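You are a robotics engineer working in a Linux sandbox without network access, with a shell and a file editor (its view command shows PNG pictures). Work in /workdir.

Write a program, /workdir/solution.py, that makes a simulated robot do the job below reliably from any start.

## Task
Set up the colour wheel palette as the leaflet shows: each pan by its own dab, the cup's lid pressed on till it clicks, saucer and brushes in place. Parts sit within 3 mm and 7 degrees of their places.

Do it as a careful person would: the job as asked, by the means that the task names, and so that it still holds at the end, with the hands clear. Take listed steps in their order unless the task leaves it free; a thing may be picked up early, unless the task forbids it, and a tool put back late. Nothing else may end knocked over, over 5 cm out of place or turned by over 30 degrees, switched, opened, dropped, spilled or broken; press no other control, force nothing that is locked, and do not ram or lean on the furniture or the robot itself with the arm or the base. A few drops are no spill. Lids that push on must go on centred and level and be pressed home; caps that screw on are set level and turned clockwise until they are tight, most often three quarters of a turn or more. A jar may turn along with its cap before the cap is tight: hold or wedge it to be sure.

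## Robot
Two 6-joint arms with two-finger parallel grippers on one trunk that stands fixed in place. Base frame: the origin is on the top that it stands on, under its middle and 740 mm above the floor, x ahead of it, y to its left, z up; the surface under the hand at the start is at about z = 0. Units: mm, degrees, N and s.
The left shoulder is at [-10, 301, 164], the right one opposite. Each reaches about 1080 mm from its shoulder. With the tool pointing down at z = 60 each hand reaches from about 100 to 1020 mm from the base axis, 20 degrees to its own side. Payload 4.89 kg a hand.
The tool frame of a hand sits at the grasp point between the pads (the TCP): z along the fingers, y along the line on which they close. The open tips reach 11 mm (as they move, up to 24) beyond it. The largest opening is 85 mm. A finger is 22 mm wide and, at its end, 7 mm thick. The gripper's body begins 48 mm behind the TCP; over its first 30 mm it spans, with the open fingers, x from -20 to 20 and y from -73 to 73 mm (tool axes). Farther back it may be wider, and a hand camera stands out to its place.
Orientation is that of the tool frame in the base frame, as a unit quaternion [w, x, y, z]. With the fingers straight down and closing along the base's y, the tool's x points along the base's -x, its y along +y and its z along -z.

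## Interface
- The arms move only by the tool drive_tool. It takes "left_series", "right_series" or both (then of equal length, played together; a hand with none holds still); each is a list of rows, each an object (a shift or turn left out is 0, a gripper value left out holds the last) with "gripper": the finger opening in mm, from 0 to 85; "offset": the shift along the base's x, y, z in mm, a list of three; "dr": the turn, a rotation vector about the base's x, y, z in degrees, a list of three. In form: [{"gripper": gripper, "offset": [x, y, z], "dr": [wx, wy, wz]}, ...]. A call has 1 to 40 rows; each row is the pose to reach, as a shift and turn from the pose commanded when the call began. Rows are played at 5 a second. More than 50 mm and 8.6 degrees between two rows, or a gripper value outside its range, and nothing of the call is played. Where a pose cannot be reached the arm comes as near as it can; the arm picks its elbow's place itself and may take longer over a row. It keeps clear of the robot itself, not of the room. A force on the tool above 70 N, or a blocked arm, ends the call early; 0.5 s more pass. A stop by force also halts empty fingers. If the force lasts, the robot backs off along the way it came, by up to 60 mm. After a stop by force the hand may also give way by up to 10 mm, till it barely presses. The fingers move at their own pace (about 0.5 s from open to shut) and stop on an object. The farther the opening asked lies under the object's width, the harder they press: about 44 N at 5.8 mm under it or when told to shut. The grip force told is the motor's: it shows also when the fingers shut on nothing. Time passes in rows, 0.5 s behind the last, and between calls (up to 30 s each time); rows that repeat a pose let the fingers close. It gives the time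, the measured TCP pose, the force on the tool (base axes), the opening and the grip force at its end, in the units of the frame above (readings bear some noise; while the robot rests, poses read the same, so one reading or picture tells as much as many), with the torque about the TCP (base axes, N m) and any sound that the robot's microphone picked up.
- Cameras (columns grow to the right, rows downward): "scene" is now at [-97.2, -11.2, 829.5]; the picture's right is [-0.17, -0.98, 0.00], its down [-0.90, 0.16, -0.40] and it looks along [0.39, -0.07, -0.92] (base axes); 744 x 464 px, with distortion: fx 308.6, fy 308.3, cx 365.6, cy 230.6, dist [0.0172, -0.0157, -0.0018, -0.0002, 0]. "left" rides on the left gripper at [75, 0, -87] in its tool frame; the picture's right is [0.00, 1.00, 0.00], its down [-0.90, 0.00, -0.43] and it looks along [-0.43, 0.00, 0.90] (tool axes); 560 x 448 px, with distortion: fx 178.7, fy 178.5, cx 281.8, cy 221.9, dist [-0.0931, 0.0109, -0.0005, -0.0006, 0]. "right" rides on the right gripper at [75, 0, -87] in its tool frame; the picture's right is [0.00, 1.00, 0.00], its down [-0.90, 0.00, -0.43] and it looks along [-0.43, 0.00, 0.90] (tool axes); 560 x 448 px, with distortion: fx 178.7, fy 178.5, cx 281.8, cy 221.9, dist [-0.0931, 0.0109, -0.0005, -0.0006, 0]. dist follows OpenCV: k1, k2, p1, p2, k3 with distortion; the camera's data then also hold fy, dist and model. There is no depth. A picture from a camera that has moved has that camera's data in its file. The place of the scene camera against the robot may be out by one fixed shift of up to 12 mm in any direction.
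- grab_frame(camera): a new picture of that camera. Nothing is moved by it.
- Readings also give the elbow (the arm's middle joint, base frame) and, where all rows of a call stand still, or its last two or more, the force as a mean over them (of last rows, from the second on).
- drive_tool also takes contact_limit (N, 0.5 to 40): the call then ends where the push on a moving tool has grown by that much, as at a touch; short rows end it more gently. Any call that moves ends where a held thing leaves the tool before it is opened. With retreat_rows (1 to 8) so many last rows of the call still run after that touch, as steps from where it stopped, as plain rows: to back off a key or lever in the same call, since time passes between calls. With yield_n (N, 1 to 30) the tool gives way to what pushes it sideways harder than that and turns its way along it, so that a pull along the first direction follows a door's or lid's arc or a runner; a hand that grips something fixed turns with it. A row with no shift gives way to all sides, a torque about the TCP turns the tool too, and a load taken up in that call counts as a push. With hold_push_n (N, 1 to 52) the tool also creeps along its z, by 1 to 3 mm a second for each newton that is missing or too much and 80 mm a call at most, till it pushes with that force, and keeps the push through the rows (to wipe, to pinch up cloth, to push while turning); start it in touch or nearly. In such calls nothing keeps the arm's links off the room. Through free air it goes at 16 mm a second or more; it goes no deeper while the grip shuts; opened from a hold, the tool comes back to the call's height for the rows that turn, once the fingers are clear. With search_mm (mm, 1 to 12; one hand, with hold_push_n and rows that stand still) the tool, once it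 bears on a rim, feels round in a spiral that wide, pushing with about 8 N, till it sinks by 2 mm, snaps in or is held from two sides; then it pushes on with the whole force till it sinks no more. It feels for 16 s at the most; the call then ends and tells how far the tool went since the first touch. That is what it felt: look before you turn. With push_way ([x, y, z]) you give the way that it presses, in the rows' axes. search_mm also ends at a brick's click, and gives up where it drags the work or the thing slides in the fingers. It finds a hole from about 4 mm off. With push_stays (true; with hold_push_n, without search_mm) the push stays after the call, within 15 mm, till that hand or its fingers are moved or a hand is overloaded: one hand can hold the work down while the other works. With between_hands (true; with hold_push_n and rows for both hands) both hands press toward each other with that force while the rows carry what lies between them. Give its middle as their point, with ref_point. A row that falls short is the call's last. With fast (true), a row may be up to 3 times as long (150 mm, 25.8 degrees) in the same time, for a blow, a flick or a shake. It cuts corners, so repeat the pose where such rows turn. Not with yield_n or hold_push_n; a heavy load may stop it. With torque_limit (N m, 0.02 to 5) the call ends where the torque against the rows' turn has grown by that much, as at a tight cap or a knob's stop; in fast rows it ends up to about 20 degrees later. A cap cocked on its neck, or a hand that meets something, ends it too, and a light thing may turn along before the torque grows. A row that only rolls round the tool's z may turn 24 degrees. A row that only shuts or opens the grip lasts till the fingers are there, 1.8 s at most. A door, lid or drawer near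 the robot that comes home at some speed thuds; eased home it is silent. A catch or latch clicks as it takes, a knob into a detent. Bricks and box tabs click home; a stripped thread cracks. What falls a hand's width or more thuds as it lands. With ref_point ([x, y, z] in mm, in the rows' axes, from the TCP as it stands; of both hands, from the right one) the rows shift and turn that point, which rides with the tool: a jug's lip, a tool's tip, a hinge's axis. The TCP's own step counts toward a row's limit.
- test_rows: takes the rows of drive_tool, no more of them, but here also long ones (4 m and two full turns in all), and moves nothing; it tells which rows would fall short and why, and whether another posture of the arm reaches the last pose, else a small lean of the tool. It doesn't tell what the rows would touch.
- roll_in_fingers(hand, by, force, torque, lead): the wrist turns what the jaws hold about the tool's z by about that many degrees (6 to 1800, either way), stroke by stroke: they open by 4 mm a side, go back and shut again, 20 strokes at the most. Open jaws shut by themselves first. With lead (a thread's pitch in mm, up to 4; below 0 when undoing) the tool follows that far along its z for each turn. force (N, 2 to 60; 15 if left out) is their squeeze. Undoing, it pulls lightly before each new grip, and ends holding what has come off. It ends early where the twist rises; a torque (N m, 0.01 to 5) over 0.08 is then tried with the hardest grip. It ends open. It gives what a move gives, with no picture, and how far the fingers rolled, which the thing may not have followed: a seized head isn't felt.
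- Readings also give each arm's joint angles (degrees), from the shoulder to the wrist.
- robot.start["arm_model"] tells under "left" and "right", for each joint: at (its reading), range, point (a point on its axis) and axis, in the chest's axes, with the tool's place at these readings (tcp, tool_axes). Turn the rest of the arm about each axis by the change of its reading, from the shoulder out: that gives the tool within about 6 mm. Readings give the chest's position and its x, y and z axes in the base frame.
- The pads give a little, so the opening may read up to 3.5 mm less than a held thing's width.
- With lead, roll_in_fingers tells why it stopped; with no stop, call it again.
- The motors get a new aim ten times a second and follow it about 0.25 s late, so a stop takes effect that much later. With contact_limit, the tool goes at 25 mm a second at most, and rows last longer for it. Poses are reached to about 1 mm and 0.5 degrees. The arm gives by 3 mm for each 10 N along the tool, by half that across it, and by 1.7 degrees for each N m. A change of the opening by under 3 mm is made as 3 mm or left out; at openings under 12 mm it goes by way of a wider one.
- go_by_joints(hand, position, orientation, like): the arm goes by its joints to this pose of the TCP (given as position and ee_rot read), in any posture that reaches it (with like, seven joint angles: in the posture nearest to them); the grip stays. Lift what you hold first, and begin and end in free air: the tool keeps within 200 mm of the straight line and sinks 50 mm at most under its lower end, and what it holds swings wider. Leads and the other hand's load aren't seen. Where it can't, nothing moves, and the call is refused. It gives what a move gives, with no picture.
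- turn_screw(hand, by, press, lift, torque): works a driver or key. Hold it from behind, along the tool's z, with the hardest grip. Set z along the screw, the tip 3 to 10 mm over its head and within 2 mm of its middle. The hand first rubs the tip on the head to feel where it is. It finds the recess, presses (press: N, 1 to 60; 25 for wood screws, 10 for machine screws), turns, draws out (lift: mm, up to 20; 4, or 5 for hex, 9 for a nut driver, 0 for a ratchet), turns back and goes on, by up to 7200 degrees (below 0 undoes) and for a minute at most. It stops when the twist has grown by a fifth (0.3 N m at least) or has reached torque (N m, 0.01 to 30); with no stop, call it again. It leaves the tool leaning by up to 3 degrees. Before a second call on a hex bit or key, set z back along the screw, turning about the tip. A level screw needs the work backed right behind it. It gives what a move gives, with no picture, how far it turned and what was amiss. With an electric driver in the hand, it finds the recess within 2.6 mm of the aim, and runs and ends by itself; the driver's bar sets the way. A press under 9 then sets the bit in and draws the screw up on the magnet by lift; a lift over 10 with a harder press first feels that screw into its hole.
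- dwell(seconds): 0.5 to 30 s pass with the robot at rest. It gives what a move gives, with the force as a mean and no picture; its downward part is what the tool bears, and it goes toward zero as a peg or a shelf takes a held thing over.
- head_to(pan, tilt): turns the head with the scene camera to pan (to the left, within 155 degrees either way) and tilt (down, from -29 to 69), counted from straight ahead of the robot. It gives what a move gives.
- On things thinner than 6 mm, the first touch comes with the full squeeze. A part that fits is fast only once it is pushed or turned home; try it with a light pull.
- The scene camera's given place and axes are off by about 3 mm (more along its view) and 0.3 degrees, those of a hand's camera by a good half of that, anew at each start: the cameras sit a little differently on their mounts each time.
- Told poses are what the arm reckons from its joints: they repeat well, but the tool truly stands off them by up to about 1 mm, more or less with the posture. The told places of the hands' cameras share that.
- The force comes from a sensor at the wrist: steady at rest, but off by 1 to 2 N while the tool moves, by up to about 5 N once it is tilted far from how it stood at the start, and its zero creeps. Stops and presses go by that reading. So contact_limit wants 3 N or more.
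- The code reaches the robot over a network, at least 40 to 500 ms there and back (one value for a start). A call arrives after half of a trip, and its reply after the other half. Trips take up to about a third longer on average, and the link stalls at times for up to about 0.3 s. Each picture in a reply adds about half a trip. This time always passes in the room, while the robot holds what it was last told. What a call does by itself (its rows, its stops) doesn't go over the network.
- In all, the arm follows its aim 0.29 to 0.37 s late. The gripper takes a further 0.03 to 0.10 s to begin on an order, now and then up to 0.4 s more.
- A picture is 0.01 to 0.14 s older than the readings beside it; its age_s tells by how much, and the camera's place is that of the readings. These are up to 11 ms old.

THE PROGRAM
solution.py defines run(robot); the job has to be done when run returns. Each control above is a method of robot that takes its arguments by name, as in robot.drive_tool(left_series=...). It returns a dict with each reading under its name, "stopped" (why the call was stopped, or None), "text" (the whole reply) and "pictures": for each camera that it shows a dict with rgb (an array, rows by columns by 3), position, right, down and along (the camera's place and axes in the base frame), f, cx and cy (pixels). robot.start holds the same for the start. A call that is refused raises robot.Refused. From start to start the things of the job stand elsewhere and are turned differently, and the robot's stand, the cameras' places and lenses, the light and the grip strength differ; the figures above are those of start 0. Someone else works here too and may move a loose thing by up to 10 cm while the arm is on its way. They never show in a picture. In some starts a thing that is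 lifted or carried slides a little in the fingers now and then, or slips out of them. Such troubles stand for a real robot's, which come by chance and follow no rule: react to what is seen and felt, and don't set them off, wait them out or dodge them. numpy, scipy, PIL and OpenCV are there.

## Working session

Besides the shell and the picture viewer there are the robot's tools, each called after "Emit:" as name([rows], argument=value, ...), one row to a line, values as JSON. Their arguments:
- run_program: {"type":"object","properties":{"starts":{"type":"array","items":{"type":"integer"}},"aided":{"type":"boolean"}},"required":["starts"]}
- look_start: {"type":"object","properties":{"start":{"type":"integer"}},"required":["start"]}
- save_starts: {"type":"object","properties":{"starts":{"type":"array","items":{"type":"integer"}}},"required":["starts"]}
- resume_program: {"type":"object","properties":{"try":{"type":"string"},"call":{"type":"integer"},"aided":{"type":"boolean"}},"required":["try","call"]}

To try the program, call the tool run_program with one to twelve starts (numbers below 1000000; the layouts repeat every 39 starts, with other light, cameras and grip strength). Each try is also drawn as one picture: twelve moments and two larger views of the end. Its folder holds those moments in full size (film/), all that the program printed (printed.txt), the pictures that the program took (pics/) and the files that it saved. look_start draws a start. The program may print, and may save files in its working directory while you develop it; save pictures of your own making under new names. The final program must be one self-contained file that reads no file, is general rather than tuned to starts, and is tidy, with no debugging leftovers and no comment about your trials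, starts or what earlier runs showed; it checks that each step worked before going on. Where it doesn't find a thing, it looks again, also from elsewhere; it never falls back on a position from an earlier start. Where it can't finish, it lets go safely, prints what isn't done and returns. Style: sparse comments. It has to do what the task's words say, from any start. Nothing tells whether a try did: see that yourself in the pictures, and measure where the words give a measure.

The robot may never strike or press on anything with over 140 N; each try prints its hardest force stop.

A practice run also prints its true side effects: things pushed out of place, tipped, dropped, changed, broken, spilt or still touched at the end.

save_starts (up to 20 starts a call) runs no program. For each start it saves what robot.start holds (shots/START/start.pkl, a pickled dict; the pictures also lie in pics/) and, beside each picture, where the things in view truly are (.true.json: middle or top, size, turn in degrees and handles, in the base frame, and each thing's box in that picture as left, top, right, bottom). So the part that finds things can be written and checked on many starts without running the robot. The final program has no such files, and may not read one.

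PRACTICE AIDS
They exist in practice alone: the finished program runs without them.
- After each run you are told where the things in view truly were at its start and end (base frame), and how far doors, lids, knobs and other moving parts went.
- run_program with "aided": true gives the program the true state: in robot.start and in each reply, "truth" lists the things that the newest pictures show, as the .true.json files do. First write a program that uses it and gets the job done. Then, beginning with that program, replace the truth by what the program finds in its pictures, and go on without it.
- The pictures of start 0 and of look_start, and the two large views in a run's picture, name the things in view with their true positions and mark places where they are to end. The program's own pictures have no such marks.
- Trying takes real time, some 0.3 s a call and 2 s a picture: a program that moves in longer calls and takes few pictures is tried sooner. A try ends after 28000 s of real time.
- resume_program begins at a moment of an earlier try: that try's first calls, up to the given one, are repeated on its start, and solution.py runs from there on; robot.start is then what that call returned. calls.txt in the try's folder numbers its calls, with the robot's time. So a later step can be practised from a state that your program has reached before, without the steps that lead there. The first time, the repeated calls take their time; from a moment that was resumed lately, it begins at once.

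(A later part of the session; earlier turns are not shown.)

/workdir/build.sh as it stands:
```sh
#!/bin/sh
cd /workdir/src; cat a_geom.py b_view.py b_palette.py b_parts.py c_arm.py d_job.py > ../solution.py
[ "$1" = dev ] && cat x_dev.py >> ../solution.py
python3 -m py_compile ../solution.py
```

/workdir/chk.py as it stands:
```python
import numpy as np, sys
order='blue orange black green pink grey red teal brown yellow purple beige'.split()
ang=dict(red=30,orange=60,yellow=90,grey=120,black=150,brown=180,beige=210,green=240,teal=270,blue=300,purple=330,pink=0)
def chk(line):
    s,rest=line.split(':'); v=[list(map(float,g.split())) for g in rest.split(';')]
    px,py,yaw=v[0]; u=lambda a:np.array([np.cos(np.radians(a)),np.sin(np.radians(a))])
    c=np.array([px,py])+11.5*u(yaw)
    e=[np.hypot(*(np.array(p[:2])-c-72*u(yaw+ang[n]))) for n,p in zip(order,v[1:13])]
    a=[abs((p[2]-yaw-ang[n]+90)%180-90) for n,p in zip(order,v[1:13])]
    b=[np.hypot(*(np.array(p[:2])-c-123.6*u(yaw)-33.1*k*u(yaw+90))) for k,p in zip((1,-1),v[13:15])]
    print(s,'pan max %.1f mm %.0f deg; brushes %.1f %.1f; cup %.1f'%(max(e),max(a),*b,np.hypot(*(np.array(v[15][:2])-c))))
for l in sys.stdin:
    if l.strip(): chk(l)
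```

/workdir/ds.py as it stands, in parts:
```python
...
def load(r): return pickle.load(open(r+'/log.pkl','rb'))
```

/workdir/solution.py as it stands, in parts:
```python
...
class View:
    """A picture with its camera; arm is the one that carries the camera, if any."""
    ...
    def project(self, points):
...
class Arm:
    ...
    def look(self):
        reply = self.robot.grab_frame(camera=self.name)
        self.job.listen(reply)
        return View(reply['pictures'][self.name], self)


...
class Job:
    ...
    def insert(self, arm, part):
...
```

```bash
cd /workdir && python3 chk.py <<'EOF'
123:301 -12 98;356 45 -142;232 27 -22;272 -67 -111;366 -27 -22;289 71 -82;243 -44 38;255 57 128;370 10 9;309 -71 -82;228 -11 -172;326 67 68;343 -57 -51;249 118;315 127;299 0
135:261 5 -5;303 -61 115;314 63 -125;214 45 -35;230 -55 -125;343 -2 -5;242 70 115;338 35 -154;266 -67 -95;201 11 -5;278 76 85;332 -37 145;207 -26 -155;399 26;393 -40;272 4
145:252 -39 -11;287 -110 -71;311 13 49;209 6 -41;216 -96 49;334 -56 -11;240 27 109;331 -18 19;250 -112 -101;193 -28 169;278 28 79;318 -88 139;196 -66 -161;391 -32;379 -98;263 -41
146:300 -27 -95;235 -70 -154;359 -80 146;340 20 55;241 2 145;294 -111 85;365 -8 25;330 -105 115;228 -34 -5;306 33 -95;371 -45 -5;259 -98 56;269 26 115;323 -164;257 -160;300 -38
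152:301 -19 -90;239 -67 -150;364 -67 -30;337 31 -120;239 5 150;301 -103 90;364 5 31;337 -93 120;230 -31 0;302 41 -90;373 -31 0;266 -93 60;266 31 -61;335 -154;268 -154;302 -30
125:300 -72 -89;238 -120 -149;363 -119 -28;335 -21 -120;237 -49 -29;301 -156 91;362 -48 31;337 -146 -59;228 -85 1;299 -12 91;372 -83 1;265 -147 61;263 -23 121;336 -208;269 -208;299 -84
129:308 -111 98;364 -55 38;240 -73 -22;279 -166 68;373 -126 -22;297 -28 -82;251 -144 -142;262 -42 -52;378 -89 -172;317 -170 98;236 -109 -172;333 -33 68;352 -156 -52;257 18;322 28;307 -98
130:307 -22 -97;240 -62 -157;363 -76 143;349 24 54;248 10 143;297 -105 -97;372 -5 24;334 -99 -66;235 -25 -6;314 38 -97;377 -42 -7;263 -92 -126;278 33 113;324 -160;259 -153;305 -33
133:317 -104 -91;254 -151 29;379 -152 149;354 -53 -121;255 -78 -31;316 -187 89;380 -80 29;352 -178 -60;246 -114 -1;318 -44 89;389 -116 179;281 -177 -121;282 -52 -61;349 -239;282 -238;317 -115
137:310 -3 -87;250 -54 -147;375 -47 153;344 49 -117;247 18 -27;314 -86 -87;372 24 33;350 -75 123;239 -19 -177;307 57 93;383 -12 3;279 -79 -117;272 45 123;350 -137;284 -140;311 -14
EOF
cat > endm.py <<'EOF'
import sys,glob,cv2,numpy as np,os,json
sys.path.insert(0,'/workdir')
import solution as S
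tiles=[]
for d in sorted(glob.glob(f'runs/{sys.argv[1]}_start*')):
    fs=sorted(glob.glob(d+'/pics/*.png'),key=lambda f:int(os.path.basename(f).split('_')[0]))[::-1]
    for f in fs[:30]:
        j=json.load(open(f[:-4]+'.json'))
        if j['position'][2]>280: break
    im=cv2.imread(f)
    im=cv2.resize(im[0:300,130:430],(360,360),interpolation=cv2.INTER_CUBIC)
    cv2.putText(im,d.split('start')[1],(5,25),0,.8,(0,0,255),2); tiles.append(im)
while len(tiles)%4: tiles.append(np.zeros_like(tiles[0]))
cv2.imwrite('tmp/endm.png',np.vstack([np.hstack(tiles[i:i+4]) for i in range(0,len(tiles),4)]))
EOF
python3 endm.py 027; cat src/x_dev.py | head -70; cat lg.sh mk.sh
```

```text
123 pan max 1.3 mm 1 deg; brushes 0.9 0.6; cup 0.7
135 pan max 1.2 mm 1 deg; brushes 0.6 0.4; cup 0.5
145 pan max 1.8 mm 0 deg; brushes 0.3 1.0; cup 0.3
146 pan max 2.0 mm 1 deg; brushes 1.9 2.2; cup 1.1
152 pan max 1.3 mm 1 deg; brushes 0.9 0.1; cup 1.1
125 pan max 1.6 mm 1 deg; brushes 1.6 0.4; cup 1.3
129 pan max 1.3 mm 0 deg; brushes 0.6 0.6; cup 1.7
130 pan max 1.3 mm 1 deg; brushes 0.6 1.6; cup 0.7
133 pan max 1.3 mm 1 deg; brushes 1.4 0.7; cup 0.5
137 pan max 1.4 mm 0 deg; brushes 0.8 0.4; cup 0.6


import pickle, time, traceback
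_run = run
ONLY=[];DROP={}
def run(robot):
    LOG=[];f=open('log.txt','w');TR={};J=[]
    np.set_printoptions(precision=1,suppress=True,linewidth=200)
    TN={'cup':'water cup','lid':'splash lid','saucer':'glazed saucer'}
    def tn(p): return TN.get(p.name,p.name.replace(' pan',' paint pan'))
    def upd(r):
        t=r.get('truth') if isinstance(r,dict) else None
        if isinstance(t,dict): t=t['things']
        for u in t or []: TR[u['name']]=u
    upd(robot.start)
    def w(*a): print(f"{J[0].state['time_s']:6.1f}" if J else '',*a,file=f,flush=True)
    def err(p,T=None):
        T=p.pose if T is None else T;u=TR.get(tn(p))
        if T is None: return 'none'
        s=f"{p.middle(T)} t{angle_between(T[:3,2],UP):.0f}"
        if u: s+=f" err {p.middle(T)-u['centre']} y{0 if p.radius else wrap(heading(T[:3,0])-u['yaw'],180):.0f} truetilt {u['tilt']}"
        return s
    class R:
        Refused=robot.Refused;start=robot.start;n=0
        def __getattr__(s,k):
            def call(**kw):
                R.n+=1;arm=next((a for a in J[0].arms if a.held),None) if J else None
                if k=='drive_tool' and arm and len(kw)==1 and DROP.get(arm.held.name) and TAG[-1].startswith('insert') and len(kw[arm.name+'_series'])>3:
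                    lean,frac=DROP[arm.held.name].pop(0);key=arm.name+'_series';rows=kw[key]
                    r=robot.drive_tool(**{key:rows[:max(int(len(rows)*frac),1)]});J[0].state=r
                    if lean: robot.drive_tool(**{key:[{'offset':[0,0,4.*i],'dr':(arm.pose[:3,1]*lean*i/10).tolist()} for i in range(1,11)]})
                    robot.drive_tool(**{key:[{'gripper':arm.asked+25}]*5});r=robot.drive_tool(**{key:[{'gripper':arm.asked}]*2});r['stopped']='DROPPED'
                else: r=getattr(robot,k)(**kw)
                upd(r)
                if k=='drive_tool':
                    o={a:b for a,b in kw.items() if 'series' not in a};h='left' if 'left_series' in kw else 'right'
                    snd=[l for l in r['text'].split('\n') if 'sound' in l or 'heard' in l or 'click' in l or 'thud' in l or 'went since' in l]
                    snd+=[l[:150] for l in r['text'].split('\n') if 'short' in l]
                    if o or r['stopped'] or snd: w(f'   #{R.n}',o,'z',r[h+'_position'][2],'F',r[h+'_contact_force'],'o',r[h+'_opening'],re.sub(r'; the commanded.*|\(\w+ hand\)|stopped in|the force on the tool changed by as much as was asked','',str(r['stopped']))[:110],snd)
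                if k=='test_rows' and 'fall short' in r['text']: w('   TEST',r['text'][:160].replace('\n',' '))
                return r
            return call
    R.TR=TR;R.tn=staticmethod(tn)
    init=Job.__init__
    def i2(s,r): init(s,r);J.append(s)
    Job.__init__=i2
    look=Arm.look
    def l2(s):
        v=look(s);LOG.append(dict(view=dict(v.__dict__,arm=None,rgb=v.rgb.round().clip(0,255).astype(np.uint8)),hand=s.name,tag=TAG[-1],truth=dict(TR),n=R.n,shift=s.camera_shift,white=s.white,palette=J[0].palette,grip=s.grip if s.held else None,poses={p.name:p.pose for p in J[0].parts}));return v
    Arm.look=l2;TAG=['']
    def hook(cls,name,after):
        fn=getattr(cls,name)
        def g(s,*a,**k):
            TAG.append(name+' '+' '.join(x.name for x in a if isinstance(x,Part)))
            try: r=fn(s,*a,**k)
            except Trouble as e:
                if not hasattr(e,'seen'): w('!!',TAG[-1],e)
                e.seen=1;raise
            finally: TAG.pop()
            if after: after(s,r,*a)
            return r
        setattr(cls,name,g)
    last=[None]
    for c in (Part,Brush):
        def mk(fn):
            def m(s,*a):
                r=fn(s,*a);last[0]=r;return r
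            return m
        c.measure=mk(c.measure)
    hook(Job,'survey',lambda s,r,*a:w('survey',s.palette_coords(),[x.camera_shift for x in s.arms],'lost',[p.name for p in s.parts if p.lost],*[f'\n      {p.name} {err(p)}' for p in s.parts if not p.done and not p.lost and tn(p) in TR and norm(p.middle(p.pose)-TR[tn(p)]['centre'])>5]))
#!/bin/sh
sed -n "$2" /workdir/runs/$1/log.txt | sed 's/stopped in row \([0-9]*\) ([a-z]* hand): the force on the tool changed.*\(\[[^[]*\]\)$/STOP\1 \2/; s/, .push_way.: \[0, 0, -1\]//; s/the [a-z]* tool went since the first touch/went/; s/ None \[\]//' | cut -c1-${3:-190}
#!/bin/sh
# mk.sh ONLY DROP
cd /workdir; ./build.sh dev; python3 - "$1" "$2" <<'E'
import sys
s=open('solution.py').read().replace("ONLY=[];DROP={}",f"ONLY={sys.argv[1] or '[]'};DROP={sys.argv[2] or '{}'}").replace("print(f'{what}: {trouble}')","print(f'{what}: {str(trouble)[:32]}')")
open('solution.py','w').write(s)
E
python3 -m py_compile solution.py
```

View /workdir/tmp/endm.png

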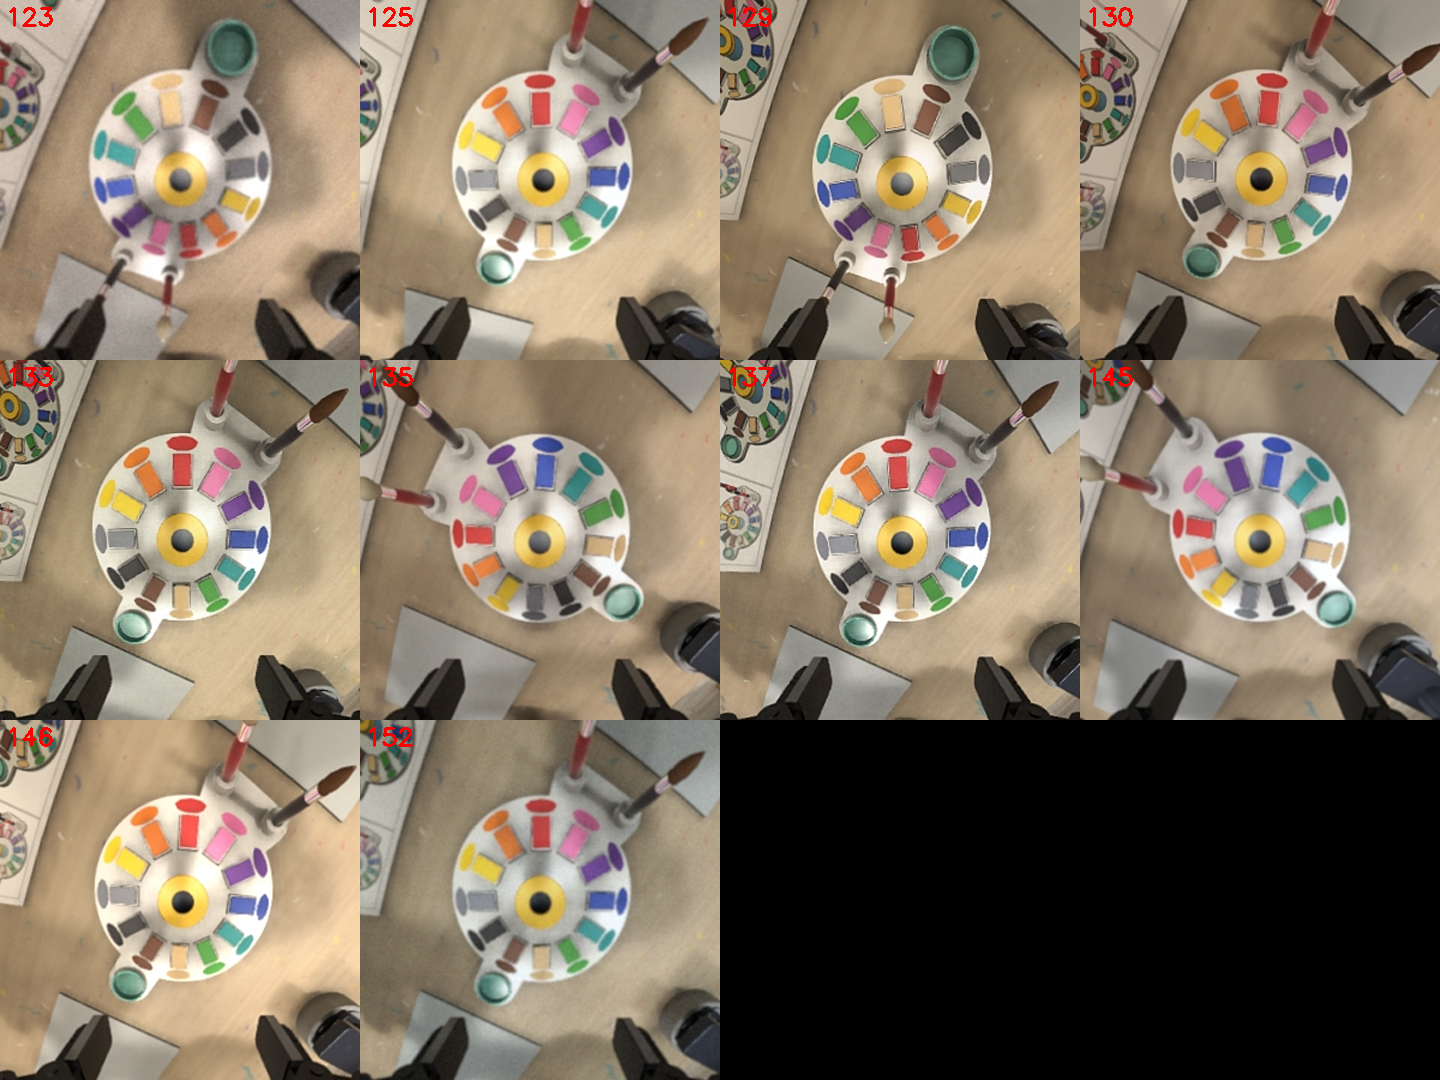

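```bash
cd /workdir && for s in 146 130 133; do echo == $s; awk '{print NF}' runs/027_start$s/calls.txt | sort | uniq -c; awk 'NF>4' runs/027_start$s/calls.txt | head -5; done
python3 - <<'EOF'
import glob,os,json,numpy as np
for s,c in ((146,(181,-435)),(130,(188,397)),(133,(319,-475))):
    fs=sorted(glob.glob(f'/workdir/runs/027_start{s}/pics/*.json'),key=lambda f:int(os.path.basename(f).split('_')[0]))
    out=[]
    for f in fs:
        j=json.load(open(f));p=np.array(j['position'])
        if np.hypot(*(p[:2]-c))<170 and p[2]<230: out.append(os.path.basename(f)[:-5]+str(p.round().astype(int).tolist()))
    print(s,*out)
EOF
```

```text
== 146
    671 4
== 130
    666 4
== 133
    611 4
146 262_right[221, -491, 170] 268_right[219, -484, 159] 272_right[214, -444, 169] 276_right[204, -486, 152] 280_right[216, -454, 162] 353_right[213, -382, 171] 359_right[143, -315, 165] 457_right[306, -441, 96] 484_right[235, -411, 221] 489_right[180, -473, 168] 517_right[199, -442, 164]
130 079_left[193, 297, 173] 085_left[176, 333, 166] 090_left[294, 322, 122] 164_left[238, 361, 222] 171_left[197, 396, 168] 199_left[236, 360, 221] 207_left[309, 378, 109] 234_left[240, 415, 171] 240_left[183, 420, 169] 475_left[214, 268, 174] 479_left[205, 282, 146]
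133 070_right[465, -561, 168] 074_right[453, -441, 144] 131_right[252, -377, 172] 136_right[212, -344, 156] 140_right[209, -357, 152] 202_right[323, -434, 175] 207_right[209, -418, 157] 260_right[368, -415, 172] 266_right[326, -468, 169] 272_right[322, -363, 173] 276_right[325, -468, 168] 283_right[321, -363, 173] 287_right[321, -476, 169] 294_right[370, -417, 172] 299_right[366, -535, 143] 317_right[486, -444, 168] 376_right[236, -361, 176] 381_right[204, -416, 175] 385_right[205, -419, 170] 460_right[310, -449, 175] 482_right[326, -443, 174] 487_right[214, -476, 157]
```

```bash
cd /workdir && cat > crops.py <<'EOF'
import sys,glob,cv2,numpy as np,os,json
sys.path.insert(0,'/workdir')
import solution as S
rows=[]
for spec in sys.argv[1:]:
    run,xy,ns=spec.split(':'); c=np.r_[list(map(float,xy.split(','))),14]; row=[]
    for n in ns.split(','):
        f=glob.glob(f'runs/{run}/pics/{int(n):03d}_*.png')[0]; j=json.load(open(f[:-4]+'.json')); im=cv2.imread(f); j['rgb']=im
        uv=S.View(j).project(c[None])[0]
        t=cv2.resize(cv2.getRectSubPix(im,(130,130),tuple(map(float,uv))),(220,220),interpolation=cv2.INTER_CUBIC)
        cv2.putText(t,run[-3:]+' #'+n,(3,18),0,.6,(0,0,255),2); row.append(t)
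    rows.append(row)
w=max(map(len,rows))
cv2.imwrite('tmp/crops.png',np.vstack([np.hstack(r+[np.zeros_like(r[0])]*(w-len(r))) for r in rows]))
EOF
ls runs/027_start146/pics | grep png | sed 's/.png//' | awk -F_ '$1>450 && $1<560' | tr '\n' ' '; echo; sed -n '455,520p' runs/027_start146/calls.txt | tr '\n' ';' | sed 's/drive_tool/D/g;s/test_rows/T/g;s/grab_frame/G/g'; echo;  sed -n '160,245p' runs/027_start130/calls.txt | tr '\n' ';' | sed 's/drive_tool/D/g;s/test_rows/T/g;s/grab_frame/G/g'
python3 crops.py 027_start146:181,-435:353,457,484,489,517 027_start130:188,397:164,171,199,207,234,240 027_start133:319,-475:260,266,272,276,283,287,299
```

```text
457_right 467_right 470_right 473_right 476_right 481_right 484_right 489_right 498_right 502_right 505_right 508_right 512_right 517_right 530_right 534_right 542_right 548_right 551_right 556_left 
455 595.0 s G;456 595.0 s T;457 598.6 s D;458 598.6 s G;459 598.7 s T;460 602.0 s D;461 602.1 s G;462 602.2 s T;463 607.3 s D;464 609.7 s D;465 609.7 s G;466 617.7 s D;467 617.8 s T;468 621.5 s D;469 621.5 s T;470 621.6 s G;471 622.7 s D;472 624.2 s D;473 625.5 s D;474 626.7 s D;475 626.8 s T;476 631.6 s D;477 635.8 s D;478 637.1 s D;479 639.0 s D;480 639.1 s T;481 641.2 s D;482 641.3 s G;483 641.4 s T;484 643.2 s D;485 643.2 s T;486 643.3 s G;487 644.3 s D;488 645.8 s D;489 647.2 s D;490 648.5 s D;491 648.6 s T;492 653.4 s D;493 653.4 s T;494 653.5 s G;495 654.8 s D;496 657.6 s D;497 658.8 s D;498 660.6 s D;499 660.7 s G;500 660.8 s T;501 662.7 s D;502 662.8 s G;503 662.9 s T;504 667.2 s D;505 667.3 s T;506 669.6 s D;507 669.7 s G;508 671.2 s D;509 671.2 s T;510 672.8 s D;511 672.8 s T;512 672.9 s G;513 673.9 s D;514 675.9 s D;515 677.2 s D;516 678.6 s D;517 678.6 s T;518 681.6 s D;519 681.6 s T;520 681.7 s G;
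160 238.7 s G;161 239.0 s T;162 242.6 s D;163 242.8 s G;164 243.1 s T;165 248.3 s D;166 250.5 s D;167 250.7 s G;168 255.8 s T;169 258.0 s D;170 258.2 s G;171 259.1 s T;172 261.3 s D;173 263.2 s D;174 263.4 s T;175 266.8 s D;176 267.0 s T;177 267.2 s G;178 268.4 s D;179 270.0 s D;180 272.0 s D;181 273.4 s D;182 275.8 s D;183 276.0 s T;184 281.2 s D;185 282.6 s D;186 282.8 s G;187 283.1 s T;188 285.8 s D;189 285.9 s G;190 286.2 s T;191 289.6 s D;192 289.8 s G;193 290.1 s T;194 293.5 s D;195 293.7 s G;196 294.0 s T;197 299.2 s D;198 301.4 s D;199 301.6 s G;200 306.9 s T;201 312.1 s D;202 312.3 s G;203 315.1 s D;204 316.2 s T;205 319.8 s D;206 320.0 s T;207 320.2 s G;208 321.4 s D;209 322.4 s D;210 324.0 s D;211 325.6 s D;212 327.0 s D;213 327.2 s T;214 330.4 s D;215 334.9 s D;216 336.1 s D;217 338.0 s D;218 338.3 s T;219 340.1 s D;220 340.3 s G;221 341.6 s T;222 344.0 s D;223 344.2 s T;224 344.4 s G;225 345.6 s D;226 347.2 s D;227 348.8 s D;228 350.2 s D;229 351.8 s T;230 357.2 s D;231 357.4 s T;232 357.6 s G;233 358.9 s D;234 359.9 s D;235 362.7 s D;236 364.3 s D;237 366.2 s D;238 366.4 s G;239 366.7 s T;240 368.3 s D;241 368.5 s G;242 368.9 s T;243 372.1 s D;244 372.3 s T;245 374.3 s D;
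```

View /workdir/tmp/crops.png

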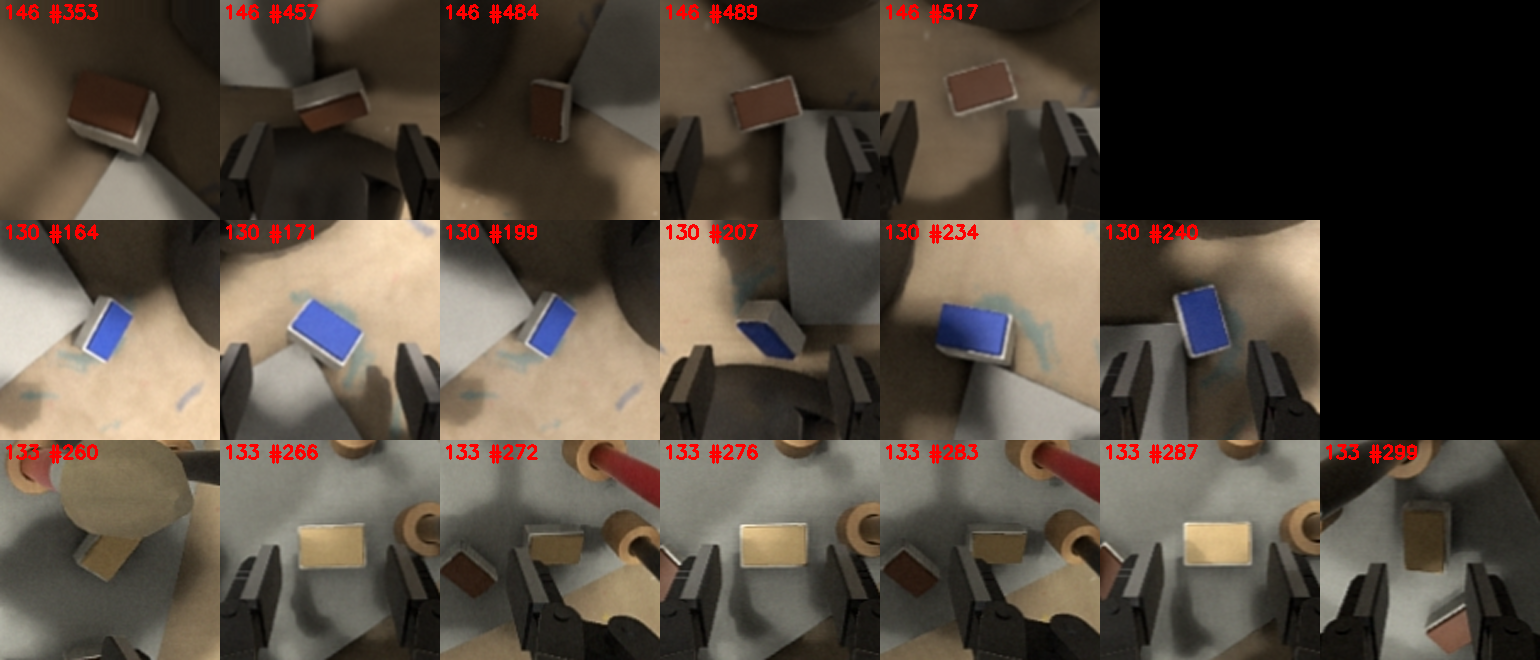

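```bash
cd /workdir && f(){ sed -n "$2" runs/027_start$1/calls.txt | tr '\n' ';' | sed 's/drive_tool/D/g;s/test_rows/T/g;s/grab_frame/G/g;s/ s / /g'; echo; }; f 146 '395,456p'; f 133 '250,312p'; grep -c grab runs/027_start133/calls.txt; ls runs/027_start133/pics | grep png | sed 's/.png//' | awk -F_ '$1>245 && $1<302' | tr '\n' ' '; python3 - <<'EOF'
import glob,os
for s,ns in ((146,(353,359,457,484,489,517)),(130,(171,207,240)),(133,(266,276,287,299))):
    d=f'/workdir/runs/027_start{s}'
    p=sorted(int(os.path.basename(f).split('_')[0]) for f in glob.glob(d+'/pics/*.png')); p=[x for x in p if x>0]
    g=[int(l.split()[0]) for l in open(d+'/calls.txt') if 'grab' in l]
    print(s,len(p),len(g),[(n,g[p.index(n)]) for n in ns])
EOF
```

```text
395 511.6 D;396 511.7 T;397 511.7 G;398 512.9 D;399 513.8 D;400 516.5 D;401 517.8 D;402 519.7 D;403 519.7 G;404 519.8 T;405 521.8 D;406 521.8 G;407 522.0 T;408 527.2 D;409 529.5 D;410 529.6 T;411 533.7 D;412 533.8 T;413 533.8 G;414 534.9 D;415 536.4 D;416 538.4 D;417 539.8 D;418 542.1 D;419 542.2 T;420 548.5 D;421 549.8 D;422 549.9 G;423 550.1 T;424 552.7 D;425 552.7 G;426 552.8 T;427 556.1 D;428 556.2 G;429 556.3 T;430 559.6 D;431 559.7 G;432 559.8 T;433 564.9 D;434 567.0 D;435 567.1 G;436 573.7 T;437 575.6 D;438 575.7 G;439 577.7 D;440 577.7 T;441 580.9 D;442 580.9 T;443 581.0 G;444 582.0 D;445 583.5 D;446 585.1 D;447 586.1 D;448 587.5 D;449 589.8 D;450 589.9 T;451 592.0 D;452 592.1 G;453 592.2 T;454 594.9 D;455 595.0 G;456 595.0 T;
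250 337.4 D;251 337.6 T;252 337.7 G;253 338.8 D;254 340.4 D;255 342.8 D;256 343.5 T;257 348.2 D;258 348.4 G;259 350.4 D;260 350.5 T;261 352.7 D;262 352.8 T;263 352.9 G;264 354.0 D;265 355.0 D;266 356.5 D;267 357.9 D;268 359.2 D;269 359.5 T;270 365.6 D;271 370.8 D;272 373.1 D;273 377.5 D;274 378.9 D;275 380.7 D;276 381.0 T;277 386.9 D;278 392.1 D;279 392.2 G;280 393.4 T;281 396.4 D;282 396.5 T;283 396.6 G;284 397.9 D;285 399.6 D;286 401.0 D;287 402.4 D;288 402.6 T;289 408.7 D;290 410.1 D;291 410.2 T;292 410.4 G;293 411.6 D;294 412.6 D;295 414.7 D;296 416.8 D;297 418.1 D;298 420.0 D;299 420.1 G;300 420.3 T;301 422.3 D;302 422.4 G;303 422.7 T;304 427.6 D;305 427.8 T;306 430.4 D;307 430.5 G;308 432.0 D;309 432.2 T;310 433.8 D;311 433.9 T;312 434.0 G;
118
246_left 251_left 255_left 260_right 266_right 272_right 276_right 283_right 287_right 294_right 299_right 146 133 133 [(353, 314), (359, 319), (457, 413), (484, 438), (489, 443), (517, 470)]
130 134 134 [(171, 145), (207, 177), (240, 207)]
133 118 118 [(266, 232), (276, 242), (287, 252), (299, 263)]
```

```bash
cd /workdir && sed -n '143,153p' runs/027_start130/calls.txt | tr '\n' ';'; cat > solution.py <<'EOF'
def run(robot):
    s = robot.start
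    print(s['stopped'])
    for h in ('left', 'right'):
        print(h, s[h + '_position'], s[h + '_opening'], s[h + '_contact_force'], s[h + '_wrist_torque'])
    print([l for l in s['text'].split('\n') if 'heard' in l])
    robot.grab_frame(camera='right')
    robot.grab_frame(camera='left')
EOF
```

```text
143 218.2 s drive_tool;144 218.3 s test_rows;145 218.5 s grab_frame;146 219.7 s drive_tool;147 221.3 s drive_tool;148 223.6 s drive_tool;149 224.8 s drive_tool;150 226.3 s drive_tool;151 228.7 s drive_tool;152 228.9 s test_rows;153 231.3 s drive_tool;
```

Emit:
resume_program(try="027_start146", call=447)

```text
start 146: the program ran to its end; ended at 586 s after 2 calls; force stops 0; side effects: none; picture: runs/028_start146/film.png
truly, at the start (base frame, mm): colour wheel palette middle [300.0, -27.0, 18.0], turned -95.0 degrees; blue paint pan middle [229.0, 393.0, 12.0], turned 3.0 degrees; orange paint pan middle [199.0, 294.0, 14.0], turned -79.0 degrees; black paint pan middle [217.0, 212.0, 14.0], turned 12.0 degrees; green paint pan middle [269.0, 319.0, 14.0], turned -170.0 degrees; pink paint pan middle [279.0, 253.0, 14.0], turned 51.0 degrees; grey paint pan middle [281.0, 190.0, 14.0], turned 62.0 degrees; red paint pan middle [179.0, -231.0, 13.0], turned -155.0 degrees; teal paint pan middle [171.0, -337.0, 11.0], turned -93.0 degrees; brown paint pan middle [181.0, -435.0, 12.0], turned -72.0 degrees; yellow paint pan middle [302.0, -250.0, 14.0], turned 71.0 degrees; purple paint pan middle [324.0, -308.0, 14.0], turned 75.0 degrees; beige paint pan middle [251.0, -437.0, 12.0], turned 115.0 degrees; wash brush middle [362.0, -332.0, 76.0], turned -90.0 degrees; quill brush middle [362.0, -394.0, 76.0], turned -90.0 degrees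; water cup middle [366.0, 194.0, 28.0], turned 179.0 degrees
truly, at the end (base frame, mm): colour wheel palette middle [300.0, -27.0, 18.0], turned -95.0 degrees; blue paint pan middle [235.0, -70.0, 17.0], turned -154.0 degrees; orange paint pan middle [359.0, -80.0, 17.0], turned 146.0 degrees; black paint pan middle [340.0, 20.0, 17.0], turned 55.0 degrees; green paint pan middle [241.0, 2.0, 17.0], turned 145.0 degrees; pink paint pan middle [294.0, -111.0, 17.0], turned 85.0 degrees; grey paint pan middle [365.0, -8.0, 17.0], turned 25.0 degrees; red paint pan middle [330.0, -105.0, 17.0], turned 115.0 degrees; teal paint pan middle [228.0, -34.0, 17.0], turned -5.0 degrees; brown paint pan middle [171.0, -439.0, 8.0], turned -75.0 degrees; yellow paint pan middle [371.0, -45.0, 17.0], turned -5.0 degrees; purple paint pan middle [259.0, -98.0, 17.0], turned 56.0 degrees; beige paint pan middle [269.0, 26.0, 17.0], turned 115.0 degrees; wash brush middle [362.0, -332.0, 76.0], turned -90.0 degrees; water cup middle [366.0, 194.0, 28.0], turned 179.0 degrees; glazed saucer middle [410.0, -277.0, 13.0], turned 105.0 degrees
stopped in row 3 (right hand): the held thing left the tool; the commanded pose is now the measured one
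left [370.1, 359.8, 220.7] 85.2 [0.6, -0.2, -0.3] [0.01, 0.08, 0.01]
right [192.3, -443.1, 61.9] 29.2 [0.7, 0.0, 0.2] [-0.01, 0.05, -0.01]
[]
```

Emit:
resume_program(try="027_start130", call=149)

```text
start 130: the program ran to its end; ended at 226 s after 2 calls; force stops 0; side effects: none; picture: runs/029_start130/film.png
truly, at the start (base frame, mm): colour wheel palette middle [309.0, -22.0, 18.0], turned -95.0 degrees; blue paint pan middle [188.0, 397.0, 11.0], turned -154.0 degrees; orange paint pan middle [187.0, 299.0, 14.0], turned -69.0 degrees; black paint pan middle [221.0, 213.0, 14.0], turned 13.0 degrees; green paint pan middle [298.0, 367.0, 14.0], turned 112.0 degrees; pink paint pan middle [290.0, 282.0, 14.0], turned 0.0 degrees; grey paint pan middle [294.0, 184.0, 14.0], turned -19.0 degrees; red paint pan middle [234.0, -246.0, 14.0], turned -139.0 degrees; teal paint pan middle [233.0, -308.0, 14.0], turned -10.0 degrees; brown paint pan middle [226.0, -398.0, 14.0], turned 130.0 degrees; yellow paint pan middle [287.0, -252.0, 14.0], turned -8.0 degrees; purple paint pan middle [307.0, -343.0, 14.0], turned -122.0 degrees; beige paint pan middle [334.0, -438.0, 12.0], turned 130.0 degrees; wash brush middle [362.0, -332.0, 76.0], turned -90.0 degrees; quill brush middle [362.0, -394.0, 76.0], turned -90.0 degrees; water cup middle [366.0, 215.0, 28.0], turned -89.0 degrees
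truly, at the end (base frame, mm): colour wheel palette middle [306.0, -24.0, 18.0], turned -96.0 degrees; blue paint pan middle [184.0, 396.0, 11.0], turned -156.0 degrees; orange paint pan middle [363.0, -77.0, 17.0], turned 144.0 degrees; black paint pan middle [221.0, 213.0, 14.0], turned 13.0 degrees; green paint pan middle [298.0, 367.0, 14.0], turned 112.0 degrees; pink paint pan middle [290.0, 282.0, 14.0], turned 0.0 degrees; grey paint pan middle [294.0, 184.0, 14.0], turned -19.0 degrees; red paint pan middle [334.0, -101.0, 17.0], turned -66.0 degrees; teal paint pan middle [263.0, -372.0, 14.0], turned -7.0 degrees; brown paint pan middle [226.0, -398.0, 14.0], turned 130.0 degrees; yellow paint pan middle [377.0, -43.0, 17.0], turned -7.0 degrees; purple paint pan middle [307.0, -343.0, 14.0], turned -122.0 degrees; beige paint pan middle [334.0, -438.0, 12.0], turned 131.0 degrees; wash brush middle [362.0, -332.0, 76.0], turned -90.0 degrees; quill brush middle [362.0, -394.0, 76.0], turned -90.0 degrees; water cup middle [366.0, 215.0, 28.0], turned -89.0 degrees
stopped in row 3 (left hand): the held thing left the tool; the commanded pose is now the measured one
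left [197.0, 392.9, 56.1] 30.4 [1.2, 0.3, -0.9] [0.05, 0.25, 0.12]
right [370.3, -434.9, 220.3] 85.2 [0.3, -0.5, 0.0] [0.09, 0.07, 0.0]
[]
```

Emit:
resume_program(try="027_start133", call=254)

```text
start 133: the program ran to its end; ended at 341 s after 2 calls; force stops 0; side effects: none; picture: runs/030_start133/film.png
truly, at the start (base frame, mm): colour wheel palette middle [317.0, -104.0, 18.0], turned -91.0 degrees; blue paint pan middle [194.0, 230.0, 14.0], turned -32.0 degrees; orange paint pan middle [175.0, 179.0, 12.0], turned -168.0 degrees; black paint pan middle [203.0, 118.0, 14.0], turned -22.0 degrees; green paint pan middle [288.0, 260.0, 14.0], turned 58.0 degrees; pink paint pan middle [346.0, 163.0, 14.0], turned -169.0 degrees; grey paint pan middle [287.0, 112.0, 14.0], turned 4.0 degrees; red paint pan middle [179.0, -318.0, 13.0], turned 2.0 degrees; teal paint pan middle [217.0, -420.0, 14.0], turned -12.0 degrees; brown paint pan middle [237.0, -474.0, 14.0], turned 101.0 degrees; yellow paint pan middle [268.0, -336.0, 14.0], turned 97.0 degrees; purple paint pan middle [265.0, -414.0, 14.0], turned -85.0 degrees; beige paint pan middle [319.0, -475.0, 14.0], turned 148.0 degrees; wash brush middle [362.0, -432.0, 76.0], turned -90.0 degrees; quill brush middle [362.0, -494.0, 76.0], turned -90.0 degrees; water cup middle [385.0, 103.0, 28.0], turned -93.0 degrees
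truly, at the end (base frame, mm): colour wheel palette middle [317.0, -104.0, 18.0], turned -91.0 degrees; blue paint pan middle [254.0, -150.0, 17.0], turned 29.0 degrees; orange paint pan middle [379.0, -152.0, 17.0], turned 149.0 degrees; black paint pan middle [203.0, 118.0, 14.0], turned -22.0 degrees; green paint pan middle [288.0, 260.0, 14.0], turned 58.0 degrees; pink paint pan middle [316.0, -187.0, 17.0], turned 89.0 degrees; grey paint pan middle [287.0, 112.0, 14.0], turned 4.0 degrees; red paint pan middle [352.0, -178.0, 17.0], turned -60.0 degrees; teal paint pan middle [221.0, -422.0, 14.0], turned -11.0 degrees; brown paint pan middle [269.0, -463.0, 14.0], turned 103.0 degrees; yellow paint pan middle [389.0, -116.0, 17.0], turned 179.0 degrees; purple paint pan middle [281.0, -177.0, 17.0], turned -121.0 degrees; beige paint pan middle [323.0, -476.0, 14.0], turned 148.0 degrees; wash brush middle [366.0, -432.0, 76.0], turned -89.0 degrees; quill brush middle [367.0, -494.0, 76.0], turned -89.0 degrees; water cup middle [385.0, 103.0, 28.0], turned -93.0 degrees
stopped in row 4 (right hand): the force on the tool changed by as much as was asked; the commanded pose now lies on the row's line, as far along as the tool got
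left [369.8, 283.9, 220.0] 85.2 [0.1, -0.4, -0.7] [0.04, 0.02, 0.01]
right [318.0, -484.9, 40.9] 46.4 [1.1, -0.6, 1.9] [-0.06, 0.25, 0.1]
[]
```

```bash
cd /workdir && ./build.sh && md5sum solution.py tmp/solution_v2.py; ls -d runs/0[23][089]* | tail -4
```

```text
7fa625e567509eb303a40ded646f555f  solution.py
7fa625e567509eb303a40ded646f555f  tmp/solution_v2.py
runs/020_start3
runs/028_start146
runs/029_start130
runs/030_start133
```

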